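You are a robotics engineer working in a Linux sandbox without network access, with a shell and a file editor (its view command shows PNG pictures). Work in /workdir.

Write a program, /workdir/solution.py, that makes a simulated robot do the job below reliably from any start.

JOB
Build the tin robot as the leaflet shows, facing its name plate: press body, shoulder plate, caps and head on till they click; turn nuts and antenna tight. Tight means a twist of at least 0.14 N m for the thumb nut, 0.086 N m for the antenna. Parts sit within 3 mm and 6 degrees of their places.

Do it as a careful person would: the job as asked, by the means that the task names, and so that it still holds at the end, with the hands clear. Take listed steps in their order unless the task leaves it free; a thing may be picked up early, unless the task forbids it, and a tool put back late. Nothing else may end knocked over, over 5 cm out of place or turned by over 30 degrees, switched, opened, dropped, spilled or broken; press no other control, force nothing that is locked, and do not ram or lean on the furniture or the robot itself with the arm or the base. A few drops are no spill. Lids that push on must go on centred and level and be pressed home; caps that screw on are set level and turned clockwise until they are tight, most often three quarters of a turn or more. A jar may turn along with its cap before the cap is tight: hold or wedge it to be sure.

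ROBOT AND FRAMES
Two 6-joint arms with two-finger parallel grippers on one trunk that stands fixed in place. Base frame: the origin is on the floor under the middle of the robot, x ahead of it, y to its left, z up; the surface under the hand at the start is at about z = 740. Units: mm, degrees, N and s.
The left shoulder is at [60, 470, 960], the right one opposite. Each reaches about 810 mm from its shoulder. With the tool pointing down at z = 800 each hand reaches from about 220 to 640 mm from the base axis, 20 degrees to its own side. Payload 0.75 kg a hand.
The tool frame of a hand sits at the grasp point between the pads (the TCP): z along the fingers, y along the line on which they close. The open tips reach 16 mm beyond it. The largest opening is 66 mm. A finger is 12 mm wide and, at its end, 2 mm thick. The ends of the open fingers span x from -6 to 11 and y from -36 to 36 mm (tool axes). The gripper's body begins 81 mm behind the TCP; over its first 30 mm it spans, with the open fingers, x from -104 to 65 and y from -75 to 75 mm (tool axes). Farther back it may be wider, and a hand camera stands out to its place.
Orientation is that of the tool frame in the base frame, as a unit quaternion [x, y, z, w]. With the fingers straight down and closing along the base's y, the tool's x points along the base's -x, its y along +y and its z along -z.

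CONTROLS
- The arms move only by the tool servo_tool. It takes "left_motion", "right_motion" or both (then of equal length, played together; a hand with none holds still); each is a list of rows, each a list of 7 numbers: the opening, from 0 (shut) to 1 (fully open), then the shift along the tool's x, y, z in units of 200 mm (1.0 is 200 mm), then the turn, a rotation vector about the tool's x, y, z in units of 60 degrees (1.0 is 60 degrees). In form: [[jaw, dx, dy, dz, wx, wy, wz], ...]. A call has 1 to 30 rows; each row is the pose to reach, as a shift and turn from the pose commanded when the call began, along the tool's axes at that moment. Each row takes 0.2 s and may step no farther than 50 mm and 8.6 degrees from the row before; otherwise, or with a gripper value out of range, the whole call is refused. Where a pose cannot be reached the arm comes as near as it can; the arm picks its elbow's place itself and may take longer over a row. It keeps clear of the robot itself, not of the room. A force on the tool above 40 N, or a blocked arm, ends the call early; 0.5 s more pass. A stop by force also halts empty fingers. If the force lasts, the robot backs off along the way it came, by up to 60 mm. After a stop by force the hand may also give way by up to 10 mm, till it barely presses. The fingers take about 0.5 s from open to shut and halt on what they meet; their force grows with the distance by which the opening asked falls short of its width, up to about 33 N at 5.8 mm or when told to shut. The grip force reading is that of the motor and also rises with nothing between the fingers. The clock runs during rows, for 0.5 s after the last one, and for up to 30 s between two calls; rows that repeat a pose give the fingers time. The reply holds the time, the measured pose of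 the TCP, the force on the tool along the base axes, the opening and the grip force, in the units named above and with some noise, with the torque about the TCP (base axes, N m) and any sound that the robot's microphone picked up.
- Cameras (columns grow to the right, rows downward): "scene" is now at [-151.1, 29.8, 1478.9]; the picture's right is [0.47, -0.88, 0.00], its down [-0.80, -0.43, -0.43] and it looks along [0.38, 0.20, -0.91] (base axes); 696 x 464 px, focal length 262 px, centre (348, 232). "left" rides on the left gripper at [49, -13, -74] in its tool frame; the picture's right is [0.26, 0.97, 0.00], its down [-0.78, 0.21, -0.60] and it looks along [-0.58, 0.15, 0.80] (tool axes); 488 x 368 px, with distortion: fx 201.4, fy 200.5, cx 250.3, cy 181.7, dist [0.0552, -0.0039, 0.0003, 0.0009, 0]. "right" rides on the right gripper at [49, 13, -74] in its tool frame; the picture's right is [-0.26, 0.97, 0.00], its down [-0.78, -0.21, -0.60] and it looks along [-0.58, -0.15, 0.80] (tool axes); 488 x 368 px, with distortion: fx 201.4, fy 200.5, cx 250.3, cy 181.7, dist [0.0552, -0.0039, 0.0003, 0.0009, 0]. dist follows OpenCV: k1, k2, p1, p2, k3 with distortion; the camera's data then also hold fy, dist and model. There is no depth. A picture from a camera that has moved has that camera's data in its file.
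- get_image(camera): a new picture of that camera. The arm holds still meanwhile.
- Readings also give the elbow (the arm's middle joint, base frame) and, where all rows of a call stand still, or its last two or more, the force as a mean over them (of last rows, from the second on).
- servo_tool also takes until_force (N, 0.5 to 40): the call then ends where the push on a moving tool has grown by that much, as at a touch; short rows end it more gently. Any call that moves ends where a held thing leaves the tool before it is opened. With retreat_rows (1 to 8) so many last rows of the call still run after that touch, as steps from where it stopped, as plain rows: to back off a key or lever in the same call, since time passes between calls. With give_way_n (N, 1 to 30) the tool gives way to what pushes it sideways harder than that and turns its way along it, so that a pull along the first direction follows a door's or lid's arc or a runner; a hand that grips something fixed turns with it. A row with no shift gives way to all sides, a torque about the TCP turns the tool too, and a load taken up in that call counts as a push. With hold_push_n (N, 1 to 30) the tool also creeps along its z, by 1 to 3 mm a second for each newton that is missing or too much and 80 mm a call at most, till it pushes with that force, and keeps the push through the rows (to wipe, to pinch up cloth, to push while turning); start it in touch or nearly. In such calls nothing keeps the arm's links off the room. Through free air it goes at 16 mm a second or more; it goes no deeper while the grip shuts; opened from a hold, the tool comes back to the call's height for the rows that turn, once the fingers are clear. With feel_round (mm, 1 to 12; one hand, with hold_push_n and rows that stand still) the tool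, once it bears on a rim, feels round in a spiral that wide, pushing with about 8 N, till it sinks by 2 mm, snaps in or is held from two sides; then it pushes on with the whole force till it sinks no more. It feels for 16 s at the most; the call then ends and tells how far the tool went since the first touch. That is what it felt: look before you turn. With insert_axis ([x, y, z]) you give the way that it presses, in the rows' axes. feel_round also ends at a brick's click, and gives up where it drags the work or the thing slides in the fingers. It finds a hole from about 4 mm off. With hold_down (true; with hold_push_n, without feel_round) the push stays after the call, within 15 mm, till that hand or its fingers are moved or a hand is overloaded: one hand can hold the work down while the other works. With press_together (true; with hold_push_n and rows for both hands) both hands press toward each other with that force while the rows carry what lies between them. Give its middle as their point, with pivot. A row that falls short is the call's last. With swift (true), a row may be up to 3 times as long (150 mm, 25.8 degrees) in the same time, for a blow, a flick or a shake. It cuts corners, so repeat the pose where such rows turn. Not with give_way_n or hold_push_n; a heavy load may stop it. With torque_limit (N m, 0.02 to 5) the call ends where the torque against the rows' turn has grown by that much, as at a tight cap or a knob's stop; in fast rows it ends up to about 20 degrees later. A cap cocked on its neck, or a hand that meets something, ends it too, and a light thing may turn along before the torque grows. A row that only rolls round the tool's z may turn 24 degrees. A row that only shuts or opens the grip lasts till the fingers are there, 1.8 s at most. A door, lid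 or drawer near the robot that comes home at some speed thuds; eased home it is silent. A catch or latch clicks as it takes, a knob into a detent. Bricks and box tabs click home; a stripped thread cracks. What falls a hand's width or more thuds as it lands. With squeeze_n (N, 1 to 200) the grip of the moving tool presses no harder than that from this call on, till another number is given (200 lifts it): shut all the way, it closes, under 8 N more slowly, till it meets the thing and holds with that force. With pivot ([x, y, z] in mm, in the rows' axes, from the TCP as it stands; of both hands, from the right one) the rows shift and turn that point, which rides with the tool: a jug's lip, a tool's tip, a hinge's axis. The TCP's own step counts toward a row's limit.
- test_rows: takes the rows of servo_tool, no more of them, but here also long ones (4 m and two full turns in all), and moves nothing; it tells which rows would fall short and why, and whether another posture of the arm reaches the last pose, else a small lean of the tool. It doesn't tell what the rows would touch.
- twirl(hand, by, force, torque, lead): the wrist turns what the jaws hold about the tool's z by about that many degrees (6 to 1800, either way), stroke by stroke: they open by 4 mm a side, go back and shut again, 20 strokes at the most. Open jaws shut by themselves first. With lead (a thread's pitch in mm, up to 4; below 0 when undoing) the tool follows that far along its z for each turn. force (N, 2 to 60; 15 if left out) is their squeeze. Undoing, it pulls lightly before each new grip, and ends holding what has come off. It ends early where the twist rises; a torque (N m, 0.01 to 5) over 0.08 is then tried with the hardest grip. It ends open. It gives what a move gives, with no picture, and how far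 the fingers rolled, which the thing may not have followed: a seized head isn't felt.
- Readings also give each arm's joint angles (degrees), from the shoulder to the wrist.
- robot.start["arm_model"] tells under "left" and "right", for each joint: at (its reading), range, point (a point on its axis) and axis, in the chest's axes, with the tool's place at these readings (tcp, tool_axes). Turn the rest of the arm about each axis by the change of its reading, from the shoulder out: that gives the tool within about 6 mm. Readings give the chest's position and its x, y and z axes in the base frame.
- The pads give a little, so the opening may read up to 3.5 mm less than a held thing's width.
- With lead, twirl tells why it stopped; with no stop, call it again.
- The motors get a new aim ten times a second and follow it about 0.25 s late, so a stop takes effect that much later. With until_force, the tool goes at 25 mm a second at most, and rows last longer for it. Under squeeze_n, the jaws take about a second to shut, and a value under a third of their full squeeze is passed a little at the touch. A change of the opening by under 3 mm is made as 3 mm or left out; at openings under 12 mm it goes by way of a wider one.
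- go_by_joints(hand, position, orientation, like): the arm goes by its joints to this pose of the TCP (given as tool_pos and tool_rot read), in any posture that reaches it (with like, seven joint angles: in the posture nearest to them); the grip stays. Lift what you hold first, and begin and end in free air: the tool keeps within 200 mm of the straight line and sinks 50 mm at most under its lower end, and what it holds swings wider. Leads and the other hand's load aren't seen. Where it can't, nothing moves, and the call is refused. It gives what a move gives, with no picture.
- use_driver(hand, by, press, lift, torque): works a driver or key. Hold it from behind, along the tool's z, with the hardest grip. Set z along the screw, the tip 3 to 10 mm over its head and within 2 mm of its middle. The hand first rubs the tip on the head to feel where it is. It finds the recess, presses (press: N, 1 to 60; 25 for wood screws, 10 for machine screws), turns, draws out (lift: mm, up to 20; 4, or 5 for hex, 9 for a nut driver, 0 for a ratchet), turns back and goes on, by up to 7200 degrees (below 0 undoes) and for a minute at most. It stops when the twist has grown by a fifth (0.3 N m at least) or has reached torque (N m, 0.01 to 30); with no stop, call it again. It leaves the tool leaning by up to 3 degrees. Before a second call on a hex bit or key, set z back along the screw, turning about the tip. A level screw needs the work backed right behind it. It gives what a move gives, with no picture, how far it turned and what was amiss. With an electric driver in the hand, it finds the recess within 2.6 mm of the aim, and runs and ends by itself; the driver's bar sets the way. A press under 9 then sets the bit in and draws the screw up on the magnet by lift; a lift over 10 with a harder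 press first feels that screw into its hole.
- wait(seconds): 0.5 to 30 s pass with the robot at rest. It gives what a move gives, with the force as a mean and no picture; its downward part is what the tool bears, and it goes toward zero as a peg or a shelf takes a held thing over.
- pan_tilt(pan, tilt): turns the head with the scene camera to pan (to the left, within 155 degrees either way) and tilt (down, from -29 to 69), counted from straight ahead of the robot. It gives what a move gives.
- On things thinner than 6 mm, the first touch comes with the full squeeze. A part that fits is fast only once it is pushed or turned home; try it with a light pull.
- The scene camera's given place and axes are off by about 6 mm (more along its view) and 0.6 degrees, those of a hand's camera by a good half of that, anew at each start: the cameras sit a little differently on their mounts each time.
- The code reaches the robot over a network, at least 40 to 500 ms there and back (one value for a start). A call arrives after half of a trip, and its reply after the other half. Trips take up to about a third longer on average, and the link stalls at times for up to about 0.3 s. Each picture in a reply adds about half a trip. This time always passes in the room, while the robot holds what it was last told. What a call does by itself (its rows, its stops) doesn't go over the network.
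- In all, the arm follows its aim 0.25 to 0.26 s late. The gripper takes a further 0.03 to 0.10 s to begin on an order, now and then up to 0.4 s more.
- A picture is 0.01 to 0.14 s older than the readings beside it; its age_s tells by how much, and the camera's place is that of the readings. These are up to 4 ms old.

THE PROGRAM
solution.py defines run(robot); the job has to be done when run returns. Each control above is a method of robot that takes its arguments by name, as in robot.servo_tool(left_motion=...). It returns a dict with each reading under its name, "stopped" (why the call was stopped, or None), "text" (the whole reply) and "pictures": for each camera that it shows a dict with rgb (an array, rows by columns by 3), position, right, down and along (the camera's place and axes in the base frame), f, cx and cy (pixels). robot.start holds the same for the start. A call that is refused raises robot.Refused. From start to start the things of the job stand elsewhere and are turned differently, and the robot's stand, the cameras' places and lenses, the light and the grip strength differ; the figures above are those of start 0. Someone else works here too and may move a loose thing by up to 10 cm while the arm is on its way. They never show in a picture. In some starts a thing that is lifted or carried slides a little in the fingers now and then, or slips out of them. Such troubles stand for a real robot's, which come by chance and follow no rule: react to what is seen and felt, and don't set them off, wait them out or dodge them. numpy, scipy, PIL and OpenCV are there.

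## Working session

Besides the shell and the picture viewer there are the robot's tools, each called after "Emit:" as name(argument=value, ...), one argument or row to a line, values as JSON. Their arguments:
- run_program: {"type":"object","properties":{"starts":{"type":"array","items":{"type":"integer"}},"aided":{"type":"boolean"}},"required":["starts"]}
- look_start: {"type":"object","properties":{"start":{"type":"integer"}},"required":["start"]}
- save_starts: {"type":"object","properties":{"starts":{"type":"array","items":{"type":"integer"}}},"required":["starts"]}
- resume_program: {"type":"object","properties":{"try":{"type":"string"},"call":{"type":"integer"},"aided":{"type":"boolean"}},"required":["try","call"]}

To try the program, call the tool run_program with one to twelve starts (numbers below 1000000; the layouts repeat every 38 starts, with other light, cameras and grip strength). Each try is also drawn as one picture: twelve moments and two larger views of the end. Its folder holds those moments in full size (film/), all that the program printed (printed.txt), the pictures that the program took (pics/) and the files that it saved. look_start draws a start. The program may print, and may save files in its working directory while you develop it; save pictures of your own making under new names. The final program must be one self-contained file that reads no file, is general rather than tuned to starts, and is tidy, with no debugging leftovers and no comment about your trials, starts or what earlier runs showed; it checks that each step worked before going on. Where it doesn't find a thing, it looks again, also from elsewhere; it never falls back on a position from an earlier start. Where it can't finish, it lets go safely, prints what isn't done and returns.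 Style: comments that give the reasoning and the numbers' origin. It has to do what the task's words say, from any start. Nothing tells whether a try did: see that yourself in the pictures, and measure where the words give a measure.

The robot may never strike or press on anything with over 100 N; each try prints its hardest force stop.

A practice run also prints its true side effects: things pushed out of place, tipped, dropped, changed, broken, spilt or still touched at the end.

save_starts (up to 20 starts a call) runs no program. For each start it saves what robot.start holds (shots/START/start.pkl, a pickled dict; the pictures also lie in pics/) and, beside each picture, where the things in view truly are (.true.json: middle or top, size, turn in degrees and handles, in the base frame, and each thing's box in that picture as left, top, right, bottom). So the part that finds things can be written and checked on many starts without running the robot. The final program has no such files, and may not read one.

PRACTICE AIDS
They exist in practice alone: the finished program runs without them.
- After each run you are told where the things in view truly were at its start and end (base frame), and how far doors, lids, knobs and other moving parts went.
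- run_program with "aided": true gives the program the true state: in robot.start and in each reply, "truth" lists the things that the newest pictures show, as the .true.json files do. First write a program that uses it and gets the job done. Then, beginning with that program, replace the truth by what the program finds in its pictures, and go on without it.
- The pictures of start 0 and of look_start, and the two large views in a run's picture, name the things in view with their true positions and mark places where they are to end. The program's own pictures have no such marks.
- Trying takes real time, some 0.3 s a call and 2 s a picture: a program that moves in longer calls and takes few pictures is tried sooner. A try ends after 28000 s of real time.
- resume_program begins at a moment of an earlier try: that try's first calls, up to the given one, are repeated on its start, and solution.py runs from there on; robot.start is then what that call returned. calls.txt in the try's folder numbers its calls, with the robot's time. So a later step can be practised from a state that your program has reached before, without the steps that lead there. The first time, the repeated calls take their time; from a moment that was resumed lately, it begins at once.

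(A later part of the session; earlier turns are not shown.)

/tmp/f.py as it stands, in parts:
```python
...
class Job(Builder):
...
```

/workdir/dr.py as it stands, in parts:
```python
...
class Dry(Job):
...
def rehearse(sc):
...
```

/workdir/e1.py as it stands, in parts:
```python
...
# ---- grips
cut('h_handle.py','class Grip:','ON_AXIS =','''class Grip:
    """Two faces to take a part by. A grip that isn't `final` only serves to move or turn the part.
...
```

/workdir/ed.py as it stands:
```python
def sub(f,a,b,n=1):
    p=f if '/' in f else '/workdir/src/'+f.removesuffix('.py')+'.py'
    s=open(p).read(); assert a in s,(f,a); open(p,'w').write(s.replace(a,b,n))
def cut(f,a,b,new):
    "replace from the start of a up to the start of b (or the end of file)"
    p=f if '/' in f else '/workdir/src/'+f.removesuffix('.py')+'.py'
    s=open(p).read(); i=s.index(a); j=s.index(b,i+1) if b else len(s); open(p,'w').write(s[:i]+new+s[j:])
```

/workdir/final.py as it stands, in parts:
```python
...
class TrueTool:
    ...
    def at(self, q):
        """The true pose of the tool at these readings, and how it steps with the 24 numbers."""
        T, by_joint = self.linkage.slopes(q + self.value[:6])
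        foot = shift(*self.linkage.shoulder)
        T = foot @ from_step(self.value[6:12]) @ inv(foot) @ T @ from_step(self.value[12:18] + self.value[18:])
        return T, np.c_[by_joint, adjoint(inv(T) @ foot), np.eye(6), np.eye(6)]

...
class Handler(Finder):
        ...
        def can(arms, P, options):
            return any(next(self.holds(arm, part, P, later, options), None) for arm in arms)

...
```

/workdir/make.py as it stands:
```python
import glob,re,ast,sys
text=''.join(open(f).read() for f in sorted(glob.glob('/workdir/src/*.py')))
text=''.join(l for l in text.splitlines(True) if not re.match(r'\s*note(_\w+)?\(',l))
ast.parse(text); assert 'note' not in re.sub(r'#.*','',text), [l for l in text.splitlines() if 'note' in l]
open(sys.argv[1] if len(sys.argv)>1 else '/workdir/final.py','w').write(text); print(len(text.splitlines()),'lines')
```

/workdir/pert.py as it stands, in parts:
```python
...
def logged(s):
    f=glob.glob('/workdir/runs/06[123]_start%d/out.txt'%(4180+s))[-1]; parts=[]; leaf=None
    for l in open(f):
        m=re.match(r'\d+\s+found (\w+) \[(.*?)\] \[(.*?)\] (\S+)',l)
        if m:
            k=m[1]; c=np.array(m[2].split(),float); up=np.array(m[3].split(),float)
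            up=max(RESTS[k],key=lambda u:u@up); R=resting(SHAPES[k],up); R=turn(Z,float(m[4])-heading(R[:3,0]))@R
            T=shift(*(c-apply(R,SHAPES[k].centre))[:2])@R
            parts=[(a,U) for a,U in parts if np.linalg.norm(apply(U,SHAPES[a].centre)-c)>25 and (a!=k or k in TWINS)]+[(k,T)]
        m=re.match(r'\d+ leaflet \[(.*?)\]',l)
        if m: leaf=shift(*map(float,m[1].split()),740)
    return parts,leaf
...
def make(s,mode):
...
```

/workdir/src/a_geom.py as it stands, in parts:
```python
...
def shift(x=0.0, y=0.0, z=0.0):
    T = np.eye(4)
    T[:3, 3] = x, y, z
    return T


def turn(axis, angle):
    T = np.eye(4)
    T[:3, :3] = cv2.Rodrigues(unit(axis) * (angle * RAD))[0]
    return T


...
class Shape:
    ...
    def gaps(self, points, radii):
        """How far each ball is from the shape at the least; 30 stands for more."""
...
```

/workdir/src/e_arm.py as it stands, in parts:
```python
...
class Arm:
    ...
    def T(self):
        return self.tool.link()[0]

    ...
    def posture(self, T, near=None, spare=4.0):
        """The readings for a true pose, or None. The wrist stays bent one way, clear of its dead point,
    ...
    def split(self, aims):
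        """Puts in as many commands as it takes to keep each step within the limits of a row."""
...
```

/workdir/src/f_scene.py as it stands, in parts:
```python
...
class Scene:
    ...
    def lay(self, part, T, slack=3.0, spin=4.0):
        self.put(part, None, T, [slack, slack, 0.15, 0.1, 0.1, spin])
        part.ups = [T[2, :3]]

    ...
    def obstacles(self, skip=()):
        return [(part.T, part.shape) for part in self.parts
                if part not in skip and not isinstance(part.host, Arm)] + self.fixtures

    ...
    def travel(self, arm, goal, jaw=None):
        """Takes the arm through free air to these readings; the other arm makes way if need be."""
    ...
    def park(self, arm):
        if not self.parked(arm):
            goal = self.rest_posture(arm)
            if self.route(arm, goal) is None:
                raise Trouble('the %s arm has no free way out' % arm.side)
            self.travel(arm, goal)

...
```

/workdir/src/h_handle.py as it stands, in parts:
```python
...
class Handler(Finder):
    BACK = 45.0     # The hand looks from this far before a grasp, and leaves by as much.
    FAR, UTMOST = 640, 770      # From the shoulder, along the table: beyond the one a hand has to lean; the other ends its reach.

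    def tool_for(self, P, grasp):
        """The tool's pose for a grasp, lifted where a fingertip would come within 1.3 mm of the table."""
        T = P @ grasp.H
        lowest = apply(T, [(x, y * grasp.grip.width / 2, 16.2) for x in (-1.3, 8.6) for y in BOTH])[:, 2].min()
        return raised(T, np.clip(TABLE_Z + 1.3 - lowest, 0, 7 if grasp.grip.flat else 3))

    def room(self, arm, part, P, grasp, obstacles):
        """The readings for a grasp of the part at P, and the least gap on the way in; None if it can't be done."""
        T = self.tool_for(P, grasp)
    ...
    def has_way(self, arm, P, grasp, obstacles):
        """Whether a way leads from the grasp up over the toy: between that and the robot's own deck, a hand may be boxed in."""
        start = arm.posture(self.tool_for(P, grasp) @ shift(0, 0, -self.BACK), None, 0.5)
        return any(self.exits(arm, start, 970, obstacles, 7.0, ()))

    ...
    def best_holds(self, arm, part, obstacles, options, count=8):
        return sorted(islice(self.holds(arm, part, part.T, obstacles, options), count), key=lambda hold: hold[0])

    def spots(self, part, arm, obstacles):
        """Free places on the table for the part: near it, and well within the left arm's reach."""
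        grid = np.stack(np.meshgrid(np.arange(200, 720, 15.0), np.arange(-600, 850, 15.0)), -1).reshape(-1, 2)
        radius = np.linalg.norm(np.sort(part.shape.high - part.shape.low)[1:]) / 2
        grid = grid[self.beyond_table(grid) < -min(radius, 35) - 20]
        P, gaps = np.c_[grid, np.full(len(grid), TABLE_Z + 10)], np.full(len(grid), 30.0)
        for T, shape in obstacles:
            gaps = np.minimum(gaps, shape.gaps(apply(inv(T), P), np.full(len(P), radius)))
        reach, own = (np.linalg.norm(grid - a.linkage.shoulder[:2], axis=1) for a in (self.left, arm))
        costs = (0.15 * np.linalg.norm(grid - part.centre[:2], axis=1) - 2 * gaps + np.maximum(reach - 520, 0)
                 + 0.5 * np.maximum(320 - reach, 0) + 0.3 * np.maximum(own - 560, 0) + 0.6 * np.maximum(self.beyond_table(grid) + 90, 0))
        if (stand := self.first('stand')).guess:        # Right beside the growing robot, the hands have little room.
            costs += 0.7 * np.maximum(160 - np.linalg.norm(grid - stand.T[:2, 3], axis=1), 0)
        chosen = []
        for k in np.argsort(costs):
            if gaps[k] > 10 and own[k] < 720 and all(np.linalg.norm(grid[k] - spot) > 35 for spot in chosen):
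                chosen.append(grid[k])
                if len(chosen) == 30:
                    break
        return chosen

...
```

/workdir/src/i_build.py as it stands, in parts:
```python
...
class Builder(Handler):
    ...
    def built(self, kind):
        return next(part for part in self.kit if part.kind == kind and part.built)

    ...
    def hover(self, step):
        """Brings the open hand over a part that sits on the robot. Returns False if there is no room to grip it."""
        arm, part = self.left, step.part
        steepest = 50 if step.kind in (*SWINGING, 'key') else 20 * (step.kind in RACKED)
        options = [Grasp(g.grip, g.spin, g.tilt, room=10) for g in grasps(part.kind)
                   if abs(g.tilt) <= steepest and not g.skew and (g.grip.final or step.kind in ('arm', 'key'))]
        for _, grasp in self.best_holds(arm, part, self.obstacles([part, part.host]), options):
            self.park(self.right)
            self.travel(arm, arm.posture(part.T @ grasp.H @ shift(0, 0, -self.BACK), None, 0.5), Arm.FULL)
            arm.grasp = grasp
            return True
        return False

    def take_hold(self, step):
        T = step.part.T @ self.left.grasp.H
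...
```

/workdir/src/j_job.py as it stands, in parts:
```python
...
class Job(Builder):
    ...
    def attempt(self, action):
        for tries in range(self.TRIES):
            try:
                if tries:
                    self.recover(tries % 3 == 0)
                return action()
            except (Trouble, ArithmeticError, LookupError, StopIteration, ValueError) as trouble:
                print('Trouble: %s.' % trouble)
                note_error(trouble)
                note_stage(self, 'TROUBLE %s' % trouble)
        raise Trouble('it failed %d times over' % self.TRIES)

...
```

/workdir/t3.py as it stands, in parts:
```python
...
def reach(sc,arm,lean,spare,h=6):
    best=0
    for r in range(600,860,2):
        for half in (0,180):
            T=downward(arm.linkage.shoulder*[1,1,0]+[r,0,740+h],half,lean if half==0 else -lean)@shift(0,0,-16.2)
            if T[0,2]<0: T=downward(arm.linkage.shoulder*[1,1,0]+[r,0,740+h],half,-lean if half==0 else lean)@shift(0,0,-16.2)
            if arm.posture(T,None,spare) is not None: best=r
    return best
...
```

```bash
cd /workdir && cat > /tmp/edit.py <<'EOF'
import sys; sys.path.insert(0,'/workdir')
from ed import *
sub('i_build','''        for _, grasp in self.best_holds(arm, part, self.obstacles([part, part.host]), options):
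            self.park(self.right)
            self.travel(arm, arm.posture(part.T @ grasp.H @ shift(0, 0, -self.BACK), None, 0.5), Arm.FULL)
            arm.grasp = grasp
            return True
        return False
''','''        for _, grasp in self.best_holds(arm, part, self.obstacles([part, part.host]), options):
            if self.has_way(arm, part.T, grasp, self.obstacles()):
                self.park(self.right)
                self.travel(arm, arm.posture(part.T @ grasp.H @ shift(0, 0, -self.BACK), None, 0.5), Arm.FULL)
                arm.grasp = grasp
                return True
        return False
''')
sub('h_handle','''the other ends its reach.
''','''the other ends its reach.
    setbacks = 0    # How often the present step has failed.
''')
sub('h_handle','''        chosen = []
        for k in np.argsort(costs):
            if gaps[k] > 10''','''        # Chance keeps a step that fails again and again from taking the same course each time.
        costs += 20 * max(self.setbacks - 2, 0) * np.random.random(len(grid))
        chosen = []
        for k in np.argsort(costs):
            if gaps[k] > 10''')
sub('j_job','''        for tries in range(self.TRIES):
            try:
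''','''        for tries in range(self.TRIES):
            self.setbacks = tries
            try:
''')
EOF
python /tmp/edit.py; cat > pert2.py <<'EOF'
# dry runs in which the stand swings as it is slid; logs paths that are missing, and the ways that has_way denies
from pert import *
old=Job.drag_stand
def drag(s,site):
    s.log.append('DRAG'); old(s,site); st=s.built('stand'); s.lay(st,st.T@turn(Z,s.rng.uniform(-60,60)))
Dry.drag_stand=drag
if hasattr(Job,'has_way'):
    def hw(s,arm,P,g,obs):
        r=Job.has_way(s,arm,P,g,obs)
        if not r: s.denied+=1
        return r
    Dry.has_way=hw
for mode in map(int,sys.argv[1].split(',')):
    for s in map(int,sys.argv[2:]):
        try:
            sc=make(s,mode); sc.rng=np.random.default_rng(s*100+mode); sc.denied=0
            r=rehearse(sc); hv=[st.kind for st in sc.steps if st.kind in ('key','arm','head','crown','antenna') and not sc.hover(st)]
            print(s,mode,*r,'denied',sc.denied,'nohover',hv,'NOROUTE'*('NOROUTE' in sc.log),flush=True)
        except Exception as e: import traceback; print(s,mode,'EXC',traceback.format_exc()[-200:].replace('\n',' '),flush=True)
EOF
(timeout 560 python pert2.py 11 $(seq 0 37) > p1.txt &  timeout 560 python pert2.py 12 $(seq 0 37) > p2.txt; wait); cat p1.txt p2.txt | cut -c1-220
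```

```text
0 11 legl heal DRAG | bodl armr armr capr capr heal cror antr [] 14 denied 0 nohover ['key'] 
1 11 fool DRAG | fool legl nutl bodl shor armr armr capr capr hear heal cror antr antl [] 20 denied 0 nohover [] 
2 11 rinl DRAG | legl nutr bodl bodl motl shor armr armr capr capr hear cror antrs-15 antl [] 15 denied 0 nohover [] 
3 11 legl hipl bodl motl DRAG | foor shor armr armr capr capr rinr hear cror antr antr [] 26 denied 0 nohover ['key'] 
4 11 fool legl hipl DRAG | legl bodl armrs-30 armr capr capr rinr hear hear crol antr antl [] 21 denied 0 nohover ['arm'] 
5 11 fool legl nutl cror DRAG nutl DRAG | bodl armr armr capr capr rinl hear antrs-30 antr [] 26 denied 0 nohover ['key'] 
6 11 fool legl hipl DRAG | legr bodl bodl shor armr armr capr rinr hear heal cror antrs-30 antr [] 13 denied 0 nohover [] 
7 11 fool nutl motl DRAG | fool nutl bodl shor armr armr capr capr hears30 heal cror antr antr [] 16 denied 0 nohover [] 
8 11 legl DRAG antl | legl nutl nutl bodl armr armr capr hear heal cror antl [] 18 denied 0 nohover [] 
9 11 legl legl bodl DRAG | foor nutr shor armr armr capr capr rinr hear cror antr [] 10 denied 0 nohover ['key'] 
10 11 fool hipl nutl bodl rinl DRAG | legr bodl shor armr armr capr capr hear cror antr [] 17 denied 0 nohover [] 
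11 11 fool legl DRAG | nutl nutl bodl armr armr capr capr rinr heal hear cror antl antr [] 18 denied 0 nohover ['key'] 
12 11 hipl shol DRAG | fool legl nutl bodl armrs-45 armr capr capr rinr hear antr antr [] 14 denied 0 nohover ['key'] 
13 11 EXC ed     f=glob.glob('/workdir/runs/06[123]_start%d/out.txt'%(4180+s))[-1]; parts=[]; leaf=None       ~~~~~~~~~~~~~~~~~~~~~~~~~~~~~~~~~~~~~~~~~~~~~~~~~~~~~~~~~~~^^^^ IndexError: list index out of range 
14 11 fool legl nutl shol DRAG DRAG DRAG | fool legr bodl motl armr armr capr capr rinr hear hear cror antr [] 14 denied 0 nohover [] 
15 11 EXC ed     f=glob.glob('/workdir/runs/06[123]_start%d/out.txt'%(4180+s))[-1]; parts=[]; leaf=None       ~~~~~~~~~~~~~~~~~~~~~~~~~~~~~~~~~~~~~~~~~~~~~~~~~~~~~~~~~~~^^^^ IndexError: list index out of range 
16 11 fool legl hipl nutl nutl shol capr crol DRAG DRAG | bodl motl armr capr capr rinr hear antr antl [] 25 denied 0 nohover [] 
17 11 legl nutl motl DRAG | legl nutr bodls15 bodl shor armr armr capr capr hear antl antl [] 18 denied 0 nohover [] 
18 11 fool legl nutl motl DRAG | bodr shor armr armr capr capr rinr hear hear cror antrs-45 antl [] 15 denied 0 nohover [] 
19 11 fool fool DRAG antl | bodl bodl armr armrs30 capr capr rinr hear heal cror antl [] 14 denied 0 nohover [] 
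20 11 fool legl nutl DRAG | bodl shor armr armr capr capr rinr hear heal antrs-15 antl [] 19 denied 0 nohover [] 
21 11 EXC ed     f=glob.glob('/workdir/runs/06[123]_start%d/out.txt'%(4180+s))[-1]; parts=[]; leaf=None       ~~~~~~~~~~~~~~~~~~~~~~~~~~~~~~~~~~~~~~~~~~~~~~~~~~~~~~~~~~~^^^^ IndexError: list index out of range 
22 11 hipl DRAG | legl nutr nutr bodl shor armr armr capr capr rinr hear cror antr antr [] 13 denied 0 nohover [] 
23 11 fool DRAG | legl bodl motl shor armr armr capr capr hear heal cror antr [] 9 denied 0 nohover [] 
24 11 nutl motl crol DRAG | fool legr nutl bodl bodl shor armr armr capr capr rinr hear antls30 antl [] 26 denied 0 nohover ['key'] 
0 12 legl heal DRAG | bodl armr armr capr capr heal cror antr [] 15 denied 0 nohover ['key', 'arm'] 
1 12 fool DRAG | fool legl nutl bodl shor armr armr capr capr hear heal cror antr antr [] 18 denied 0 nohover [] 
2 12 EXC le "/workdir/src/e_arm.py", line 93, in call     reply = getattr(self.robot, control)(**arguments)             ~~~~~~~^^^^^^^^^^^^^^^^^^^^^ AttributeError: 'Stub' object has no attribute 'servo_tool' 
3 12 legl hipl bodl motl DRAG DRAG | foor shor armr armr capr capr rinr hear cror antr antl [] 21 denied 0 nohover [] 
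4 12 fool legl hipl armls15 DRAG | legl bodl armr capr capr rinr hear crol antr antl [] 20 denied 0 nohover [] 
5 12 fool legl nutl cror DRAG DRAG | bodl armr armr capr capr hear antrs-15 antl [] 21 denied 0 nohover ['key'] 
6 12 fool legl hipl DRAG | legr bodls-15 bodl shor armr armr capr rinr hear heal cror antrs-30 antr [] 16 denied 0 nohover ['key'] 
7 12 fool nutl motl DRAG | fools-15 nutl bodl shor armr armr capr capr hears15 hear cror antr antl [] 19 denied 0 nohover [] 
8 12 legl DRAG antl | legl nutl nutl bodl shor armr armr capr hear cror antl [] 18 denied 0 nohover [] 
9 12 legl legl bodl DRAG | fool foor nutr shor armr armr capr capr rinr hear cror antr [] 9 denied 0 nohover [] 
10 12 fool hipl nutl bodl rinl DRAG | legr shor armr armr capr capr hear cror antr [] 15 denied 0 nohover [] 
11 12 fool legl DRAG | nutl nutl bodl armr armr capr capr rinr heal hear cror antl antr [] 17 denied 0 nohover ['key'] 
12 12 shol DRAG | fool legl bodl armrs-45 armr capr capr rinr hear antr antr [] 13 denied 0 nohover [] 
13 12 EXC ed     f=glob.glob('/workdir/runs/06[123]_start%d/out.txt'%(4180+s))[-1]; parts=[]; leaf=None       ~~~~~~~~~~~~~~~~~~~~~~~~~~~~~~~~~~~~~~~~~~~~~~~~~~~~~~~~~~~^^^^ IndexError: list index out of range 
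14 12 fool legl nutl shol DRAG DRAG | fool legr bodl motl armr armr capr capr rinr hear hear heal cror antr [] 39 denied 0 nohover ['arm'] 
15 12 EXC ed     f=glob.glob('/workdir/runs/06[123]_start%d/out.txt'%(4180+s))[-1]; parts=[]; leaf=None       ~~~~~~~~~~~~~~~~~~~~~~~~~~~~~~~~~~~~~~~~~~~~~~~~~~~~~~~~~~~^^^^ IndexError: list index out of range 
16 12 fool legr hipl nutl shol capr crol DRAG DRAG | nutl bodl motl armr capr capr rinr hear antr antr [] 19 denied 0 nohover [] 
17 12 legl nutl motl DRAG | legl nutr bodls-15 bodl shor armr armr capr capr hear cror antl antl [] 17 denied 0 nohover [] 
18 12 EXC le "/workdir/src/e_arm.py", line 93, in call     reply = getattr(self.robot, control)(**arguments)             ~~~~~~~^^^^^^^^^^^^^^^^^^^^^ AttributeError: 'Stub' object has no attribute 'servo_tool' 
19 12 fool fool DRAG antl | bodl bodl armr armrs30 capr capr rinr hear heal cror antl [] 13 denied 0 nohover ['key'] 
20 12 fool legl nutl DRAG | bodl armr armr capr capr rinr hear heal antr [] 13 denied 0 nohover [] 
21 12 EXC ed     f=glob.glob('/workdir/runs/06[123]_start%d/out.txt'%(4180+s))[-1]; parts=[]; leaf=None       ~~~~~~~~~~~~~~~~~~~~~~~~~~~~~~~~~~~~~~~~~~~~~~~~~~~~~~~~~~~^^^^ IndexError: list index out of range 
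22 12 hipl DRAG | legl nutr nutr bodl shor armr armr capr capr rinr hear cror antr antr [] 13 denied 0 nohover [] 
23 12 fool DRAG | legl bodl shor armr armr capr capr hear heal cror antr [] 10 denied 0 nohover [] 
24 12 nutl motl crol DRAG | fool legr nutl bodl shor armr armr capr capr rinr hear antls45 antl [] 12 denied 0 nohover [] 
25 12 legl hipl nutl bodl rinl antl DRAG | legr nutr motl shor armr armr capr capr hear cror antl [] 9 denied 0 nohover [] 
26 12 fool legl legl shol DRAG DRAG | nutl bodl bodl armr armr capr capr rinr hear cror antr antr [] 16 denied 3 nohover [] 
```

```bash
cd /workdir && sed -i 's/\[-200:\]/[-900:]/' pert2.py && (python pert2.py 12 2 18 | grep -o "in [a-z_]*  \|^[0-9]* 12" | tr '\n' ' '; echo) & cd /workdir && python make.py && python -m pyflakes final.py; awk 'length>140' final.py | head; wait; diff fallback4.py final.py
```

```text
3282 lines
            return up[2] < 0.9 or bool(keep_out) or reach < was - 40 or can([self.left], P, every[::7]) and not can([self.left], part.T, every)
            views = [(0, 10, 260), (-70, 0, 210), (70, 0, 210), (0, 0, 170)] if arm is self.left else [(0, 35, 260), (-45, 45, 230), (45, 45, 230)]
2 12 in dislodge   in rake   in land   in play   in call   18 12 in fetch   in dislodge   in rake   in grip   in play   in call   
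1325c1325
<     def free(self, arm, corners, obstacles, margin, ends=(0, -1)):
---
>     def free(self, arm, corners, obstacles, margin, ends=(0, -1), others=None):
1332c1332
<         gaps = self.gaps(arm, balls.reshape(-1, 4), obstacles).reshape(len(path), -1)
---
>         gaps = self.gaps(arm, balls.reshape(-1, 4), obstacles, others).reshape(len(path), -1)
1339c1339
<     def exits(self, arm, q, height, obstacles, margin):
---
>     def exits(self, arm, q, height, obstacles, margin, others=None):
1352c1352
<                 if all(p is not None for p in way) and self.free(arm, way, obstacles, margin, [0]):
---
>                 if all(p is not None for p in way) and self.free(arm, way, obstacles, margin, [0], others):
1949c1949,1951
<     'key': [Grip((2, 0, 4), Y, 3.8), Grip((6, 0, 9), Y, 3.8), Grip((0, 0, 10), X, 25.4, room=14, flat=True, short=12)],
---
>     # Under the robot's arm, only the lowest of these grips is still in reach.
>     'key': [Grip((2, 0, 4), Y, 3.8), Grip((6, 0, 9), Y, 3.8), Grip((0, 0, 10), X, 25.4, room=14, flat=True, short=12),
>             Grip((8, 0, -2), Y, 3.8, False)],
1997a2000
>     setbacks = 0    # How often the present step has failed.
2011c2014,2015
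<         way = [q] + [arm.posture(U, q, 2.0) for U in (T @ shift(0, 0, -20), T @ shift(0, 0, -self.BACK), raised(T, 30))]
---
>         lifted = raised(T, 0 if part.built and part.kind == 'key' else 30)      # The key in the body only moves sideways.
>         way = [q] + [arm.posture(U, q, 2.0) for U in (T @ shift(0, 0, -20), T @ shift(0, 0, -self.BACK), lifted)]
2023a2028,2032
>     def has_way(self, arm, P, grasp, obstacles):
>         """Whether a way leads from the grasp up over the toy: between that and the robot's own deck, a hand may be boxed in."""
>         start = arm.posture(self.tool_for(P, grasp) @ shift(0, 0, -self.BACK), None, 0.5)
>         return any(self.exits(arm, start, 970, obstacles, 7.0, ()))
> 
2057a2067,2070
>         if (stand := self.first('stand')).guess:        # Right beside the growing robot, the hands have little room.
>             costs += 0.7 * np.maximum(160 - np.linalg.norm(grid - stand.T[:2, 3], axis=1), 0)
>         # Chance keeps a step that fails again and again from taking the same course each time.
>         costs += 20 * max(self.setbacks - 2, 0) * np.random.random(len(grid))
2091c2104,2105
<                 return self.left, grasp, None
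---
>                 if self.has_way(self.left, part.T, grasp, obstacles):
>                     return self.left, grasp, None
2101c2115,2116
<             return any(next(self.holds(arm, part, P, later, options), None) for arm in arms)
---
>             return any(self.has_way(arm, P, grasp, later) for arm in arms
>                        for _, grasp in islice(self.holds(arm, part, P, later, options), 3))
2129c2144
<                     for spot in spots[arm][first:last]:
---
>                     for spot in spots[arm][first:last] if self.has_way(arm, part.T, grasp, obstacles) else []:
2132c2147
<                             if serves(settled(part.shape, P)):
---
>                             if serves(settled(part.shape, P)) and self.has_way(arm, P, grasp, later):
2887c2902
<             error[[2, 4]] = 0       # Its wing sinks as far as the hole's play allows, whatever is done.
---
>             error[:] = 0        # Its hole holds it within 3 degrees of tilt and 4 of swing, so only its depth can be wrong.
2895c2910
<                    if abs(g.tilt) <= steepest and not g.skew and (g.grip.final or step.kind == 'arm')]
---
>                    if abs(g.tilt) <= steepest and not g.skew and (g.grip.final or step.kind in ('arm', 'key'))]
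2897,2900c2912,2916
<             self.park(self.right)
<             self.travel(arm, arm.posture(part.T @ grasp.H @ shift(0, 0, -self.BACK), None, 0.5), Arm.FULL)
<             arm.grasp = grasp
<             return True
---
>             if self.has_way(arm, part.T, grasp, self.obstacles()):
>                 self.park(self.right)
>                 self.travel(arm, arm.posture(part.T @ grasp.H @ shift(0, 0, -self.BACK), None, 0.5), Arm.FULL)
>                 arm.grasp = grasp
>                 return True
2986a3003,3004
>             if arm.T[2, 3] > T[2, 3] + 4:
>                 raise Trouble('the fingers met something on the way to the %s' % step.kind)
3068c3086
<     TRIES = 9
---
>     TRIES = 15
3233a3252
>             self.setbacks = tries
python3.13: No module named pyflakes
```

```bash
cd /workdir && cat > /tmp/edit.py <<'EOF'
import sys; sys.path.insert(0,'/workdir')
from ed import *
sub('h_handle','''            return up[2] < 0.9 or bool(keep_out) or reach < was - 40 or can([self.left], P, every[::7]) and not can([self.left], part.T, every)
''','''            return (up[2] < 0.9 or bool(keep_out) or reach < was - 40
                    or can([self.left], P, every[::7]) and not can([self.left], part.T, every))
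''')
sub('i_build','''            views = [(0, 10, 260), (-70, 0, 210), (70, 0, 210), (0, 0, 170)] if arm is self.left else [(0, 35, 260), (-45, 45, 230), (45, 45, 230)]
''','''            views = ([(0, 10, 260), (-70, 0, 210), (70, 0, 210), (0, 0, 170)] if arm is self.left
                     else [(0, 35, 260), (-45, 45, 230), (45, 45, 230)])
''')
sub('h_handle','''        """Whether a way leads from the grasp up over the toy: between that and the robot's own deck, a hand may be boxed in."""''','''        """Whether a way leads up from the grasp; between the tin robot and the deck, a hand may be boxed in."""''')
sub('h_handle',"# Under the robot's arm, only the lowest of these grips is still in reach.","# Once the tin robot's arm hangs over it, the lowest grip is the easiest to get at.")
EOF
python /tmp/edit.py && python make.py && python -c "import final" && python pert.py 0 1 && cp final.py solution.py && cp final.py fallback5.py && cp -r src src_bak18
```

```text
3284 lines
1 0 fool DRAG | legl nutl bodl shor armr armr capr capr hear heal cror antr antl [] 18
```

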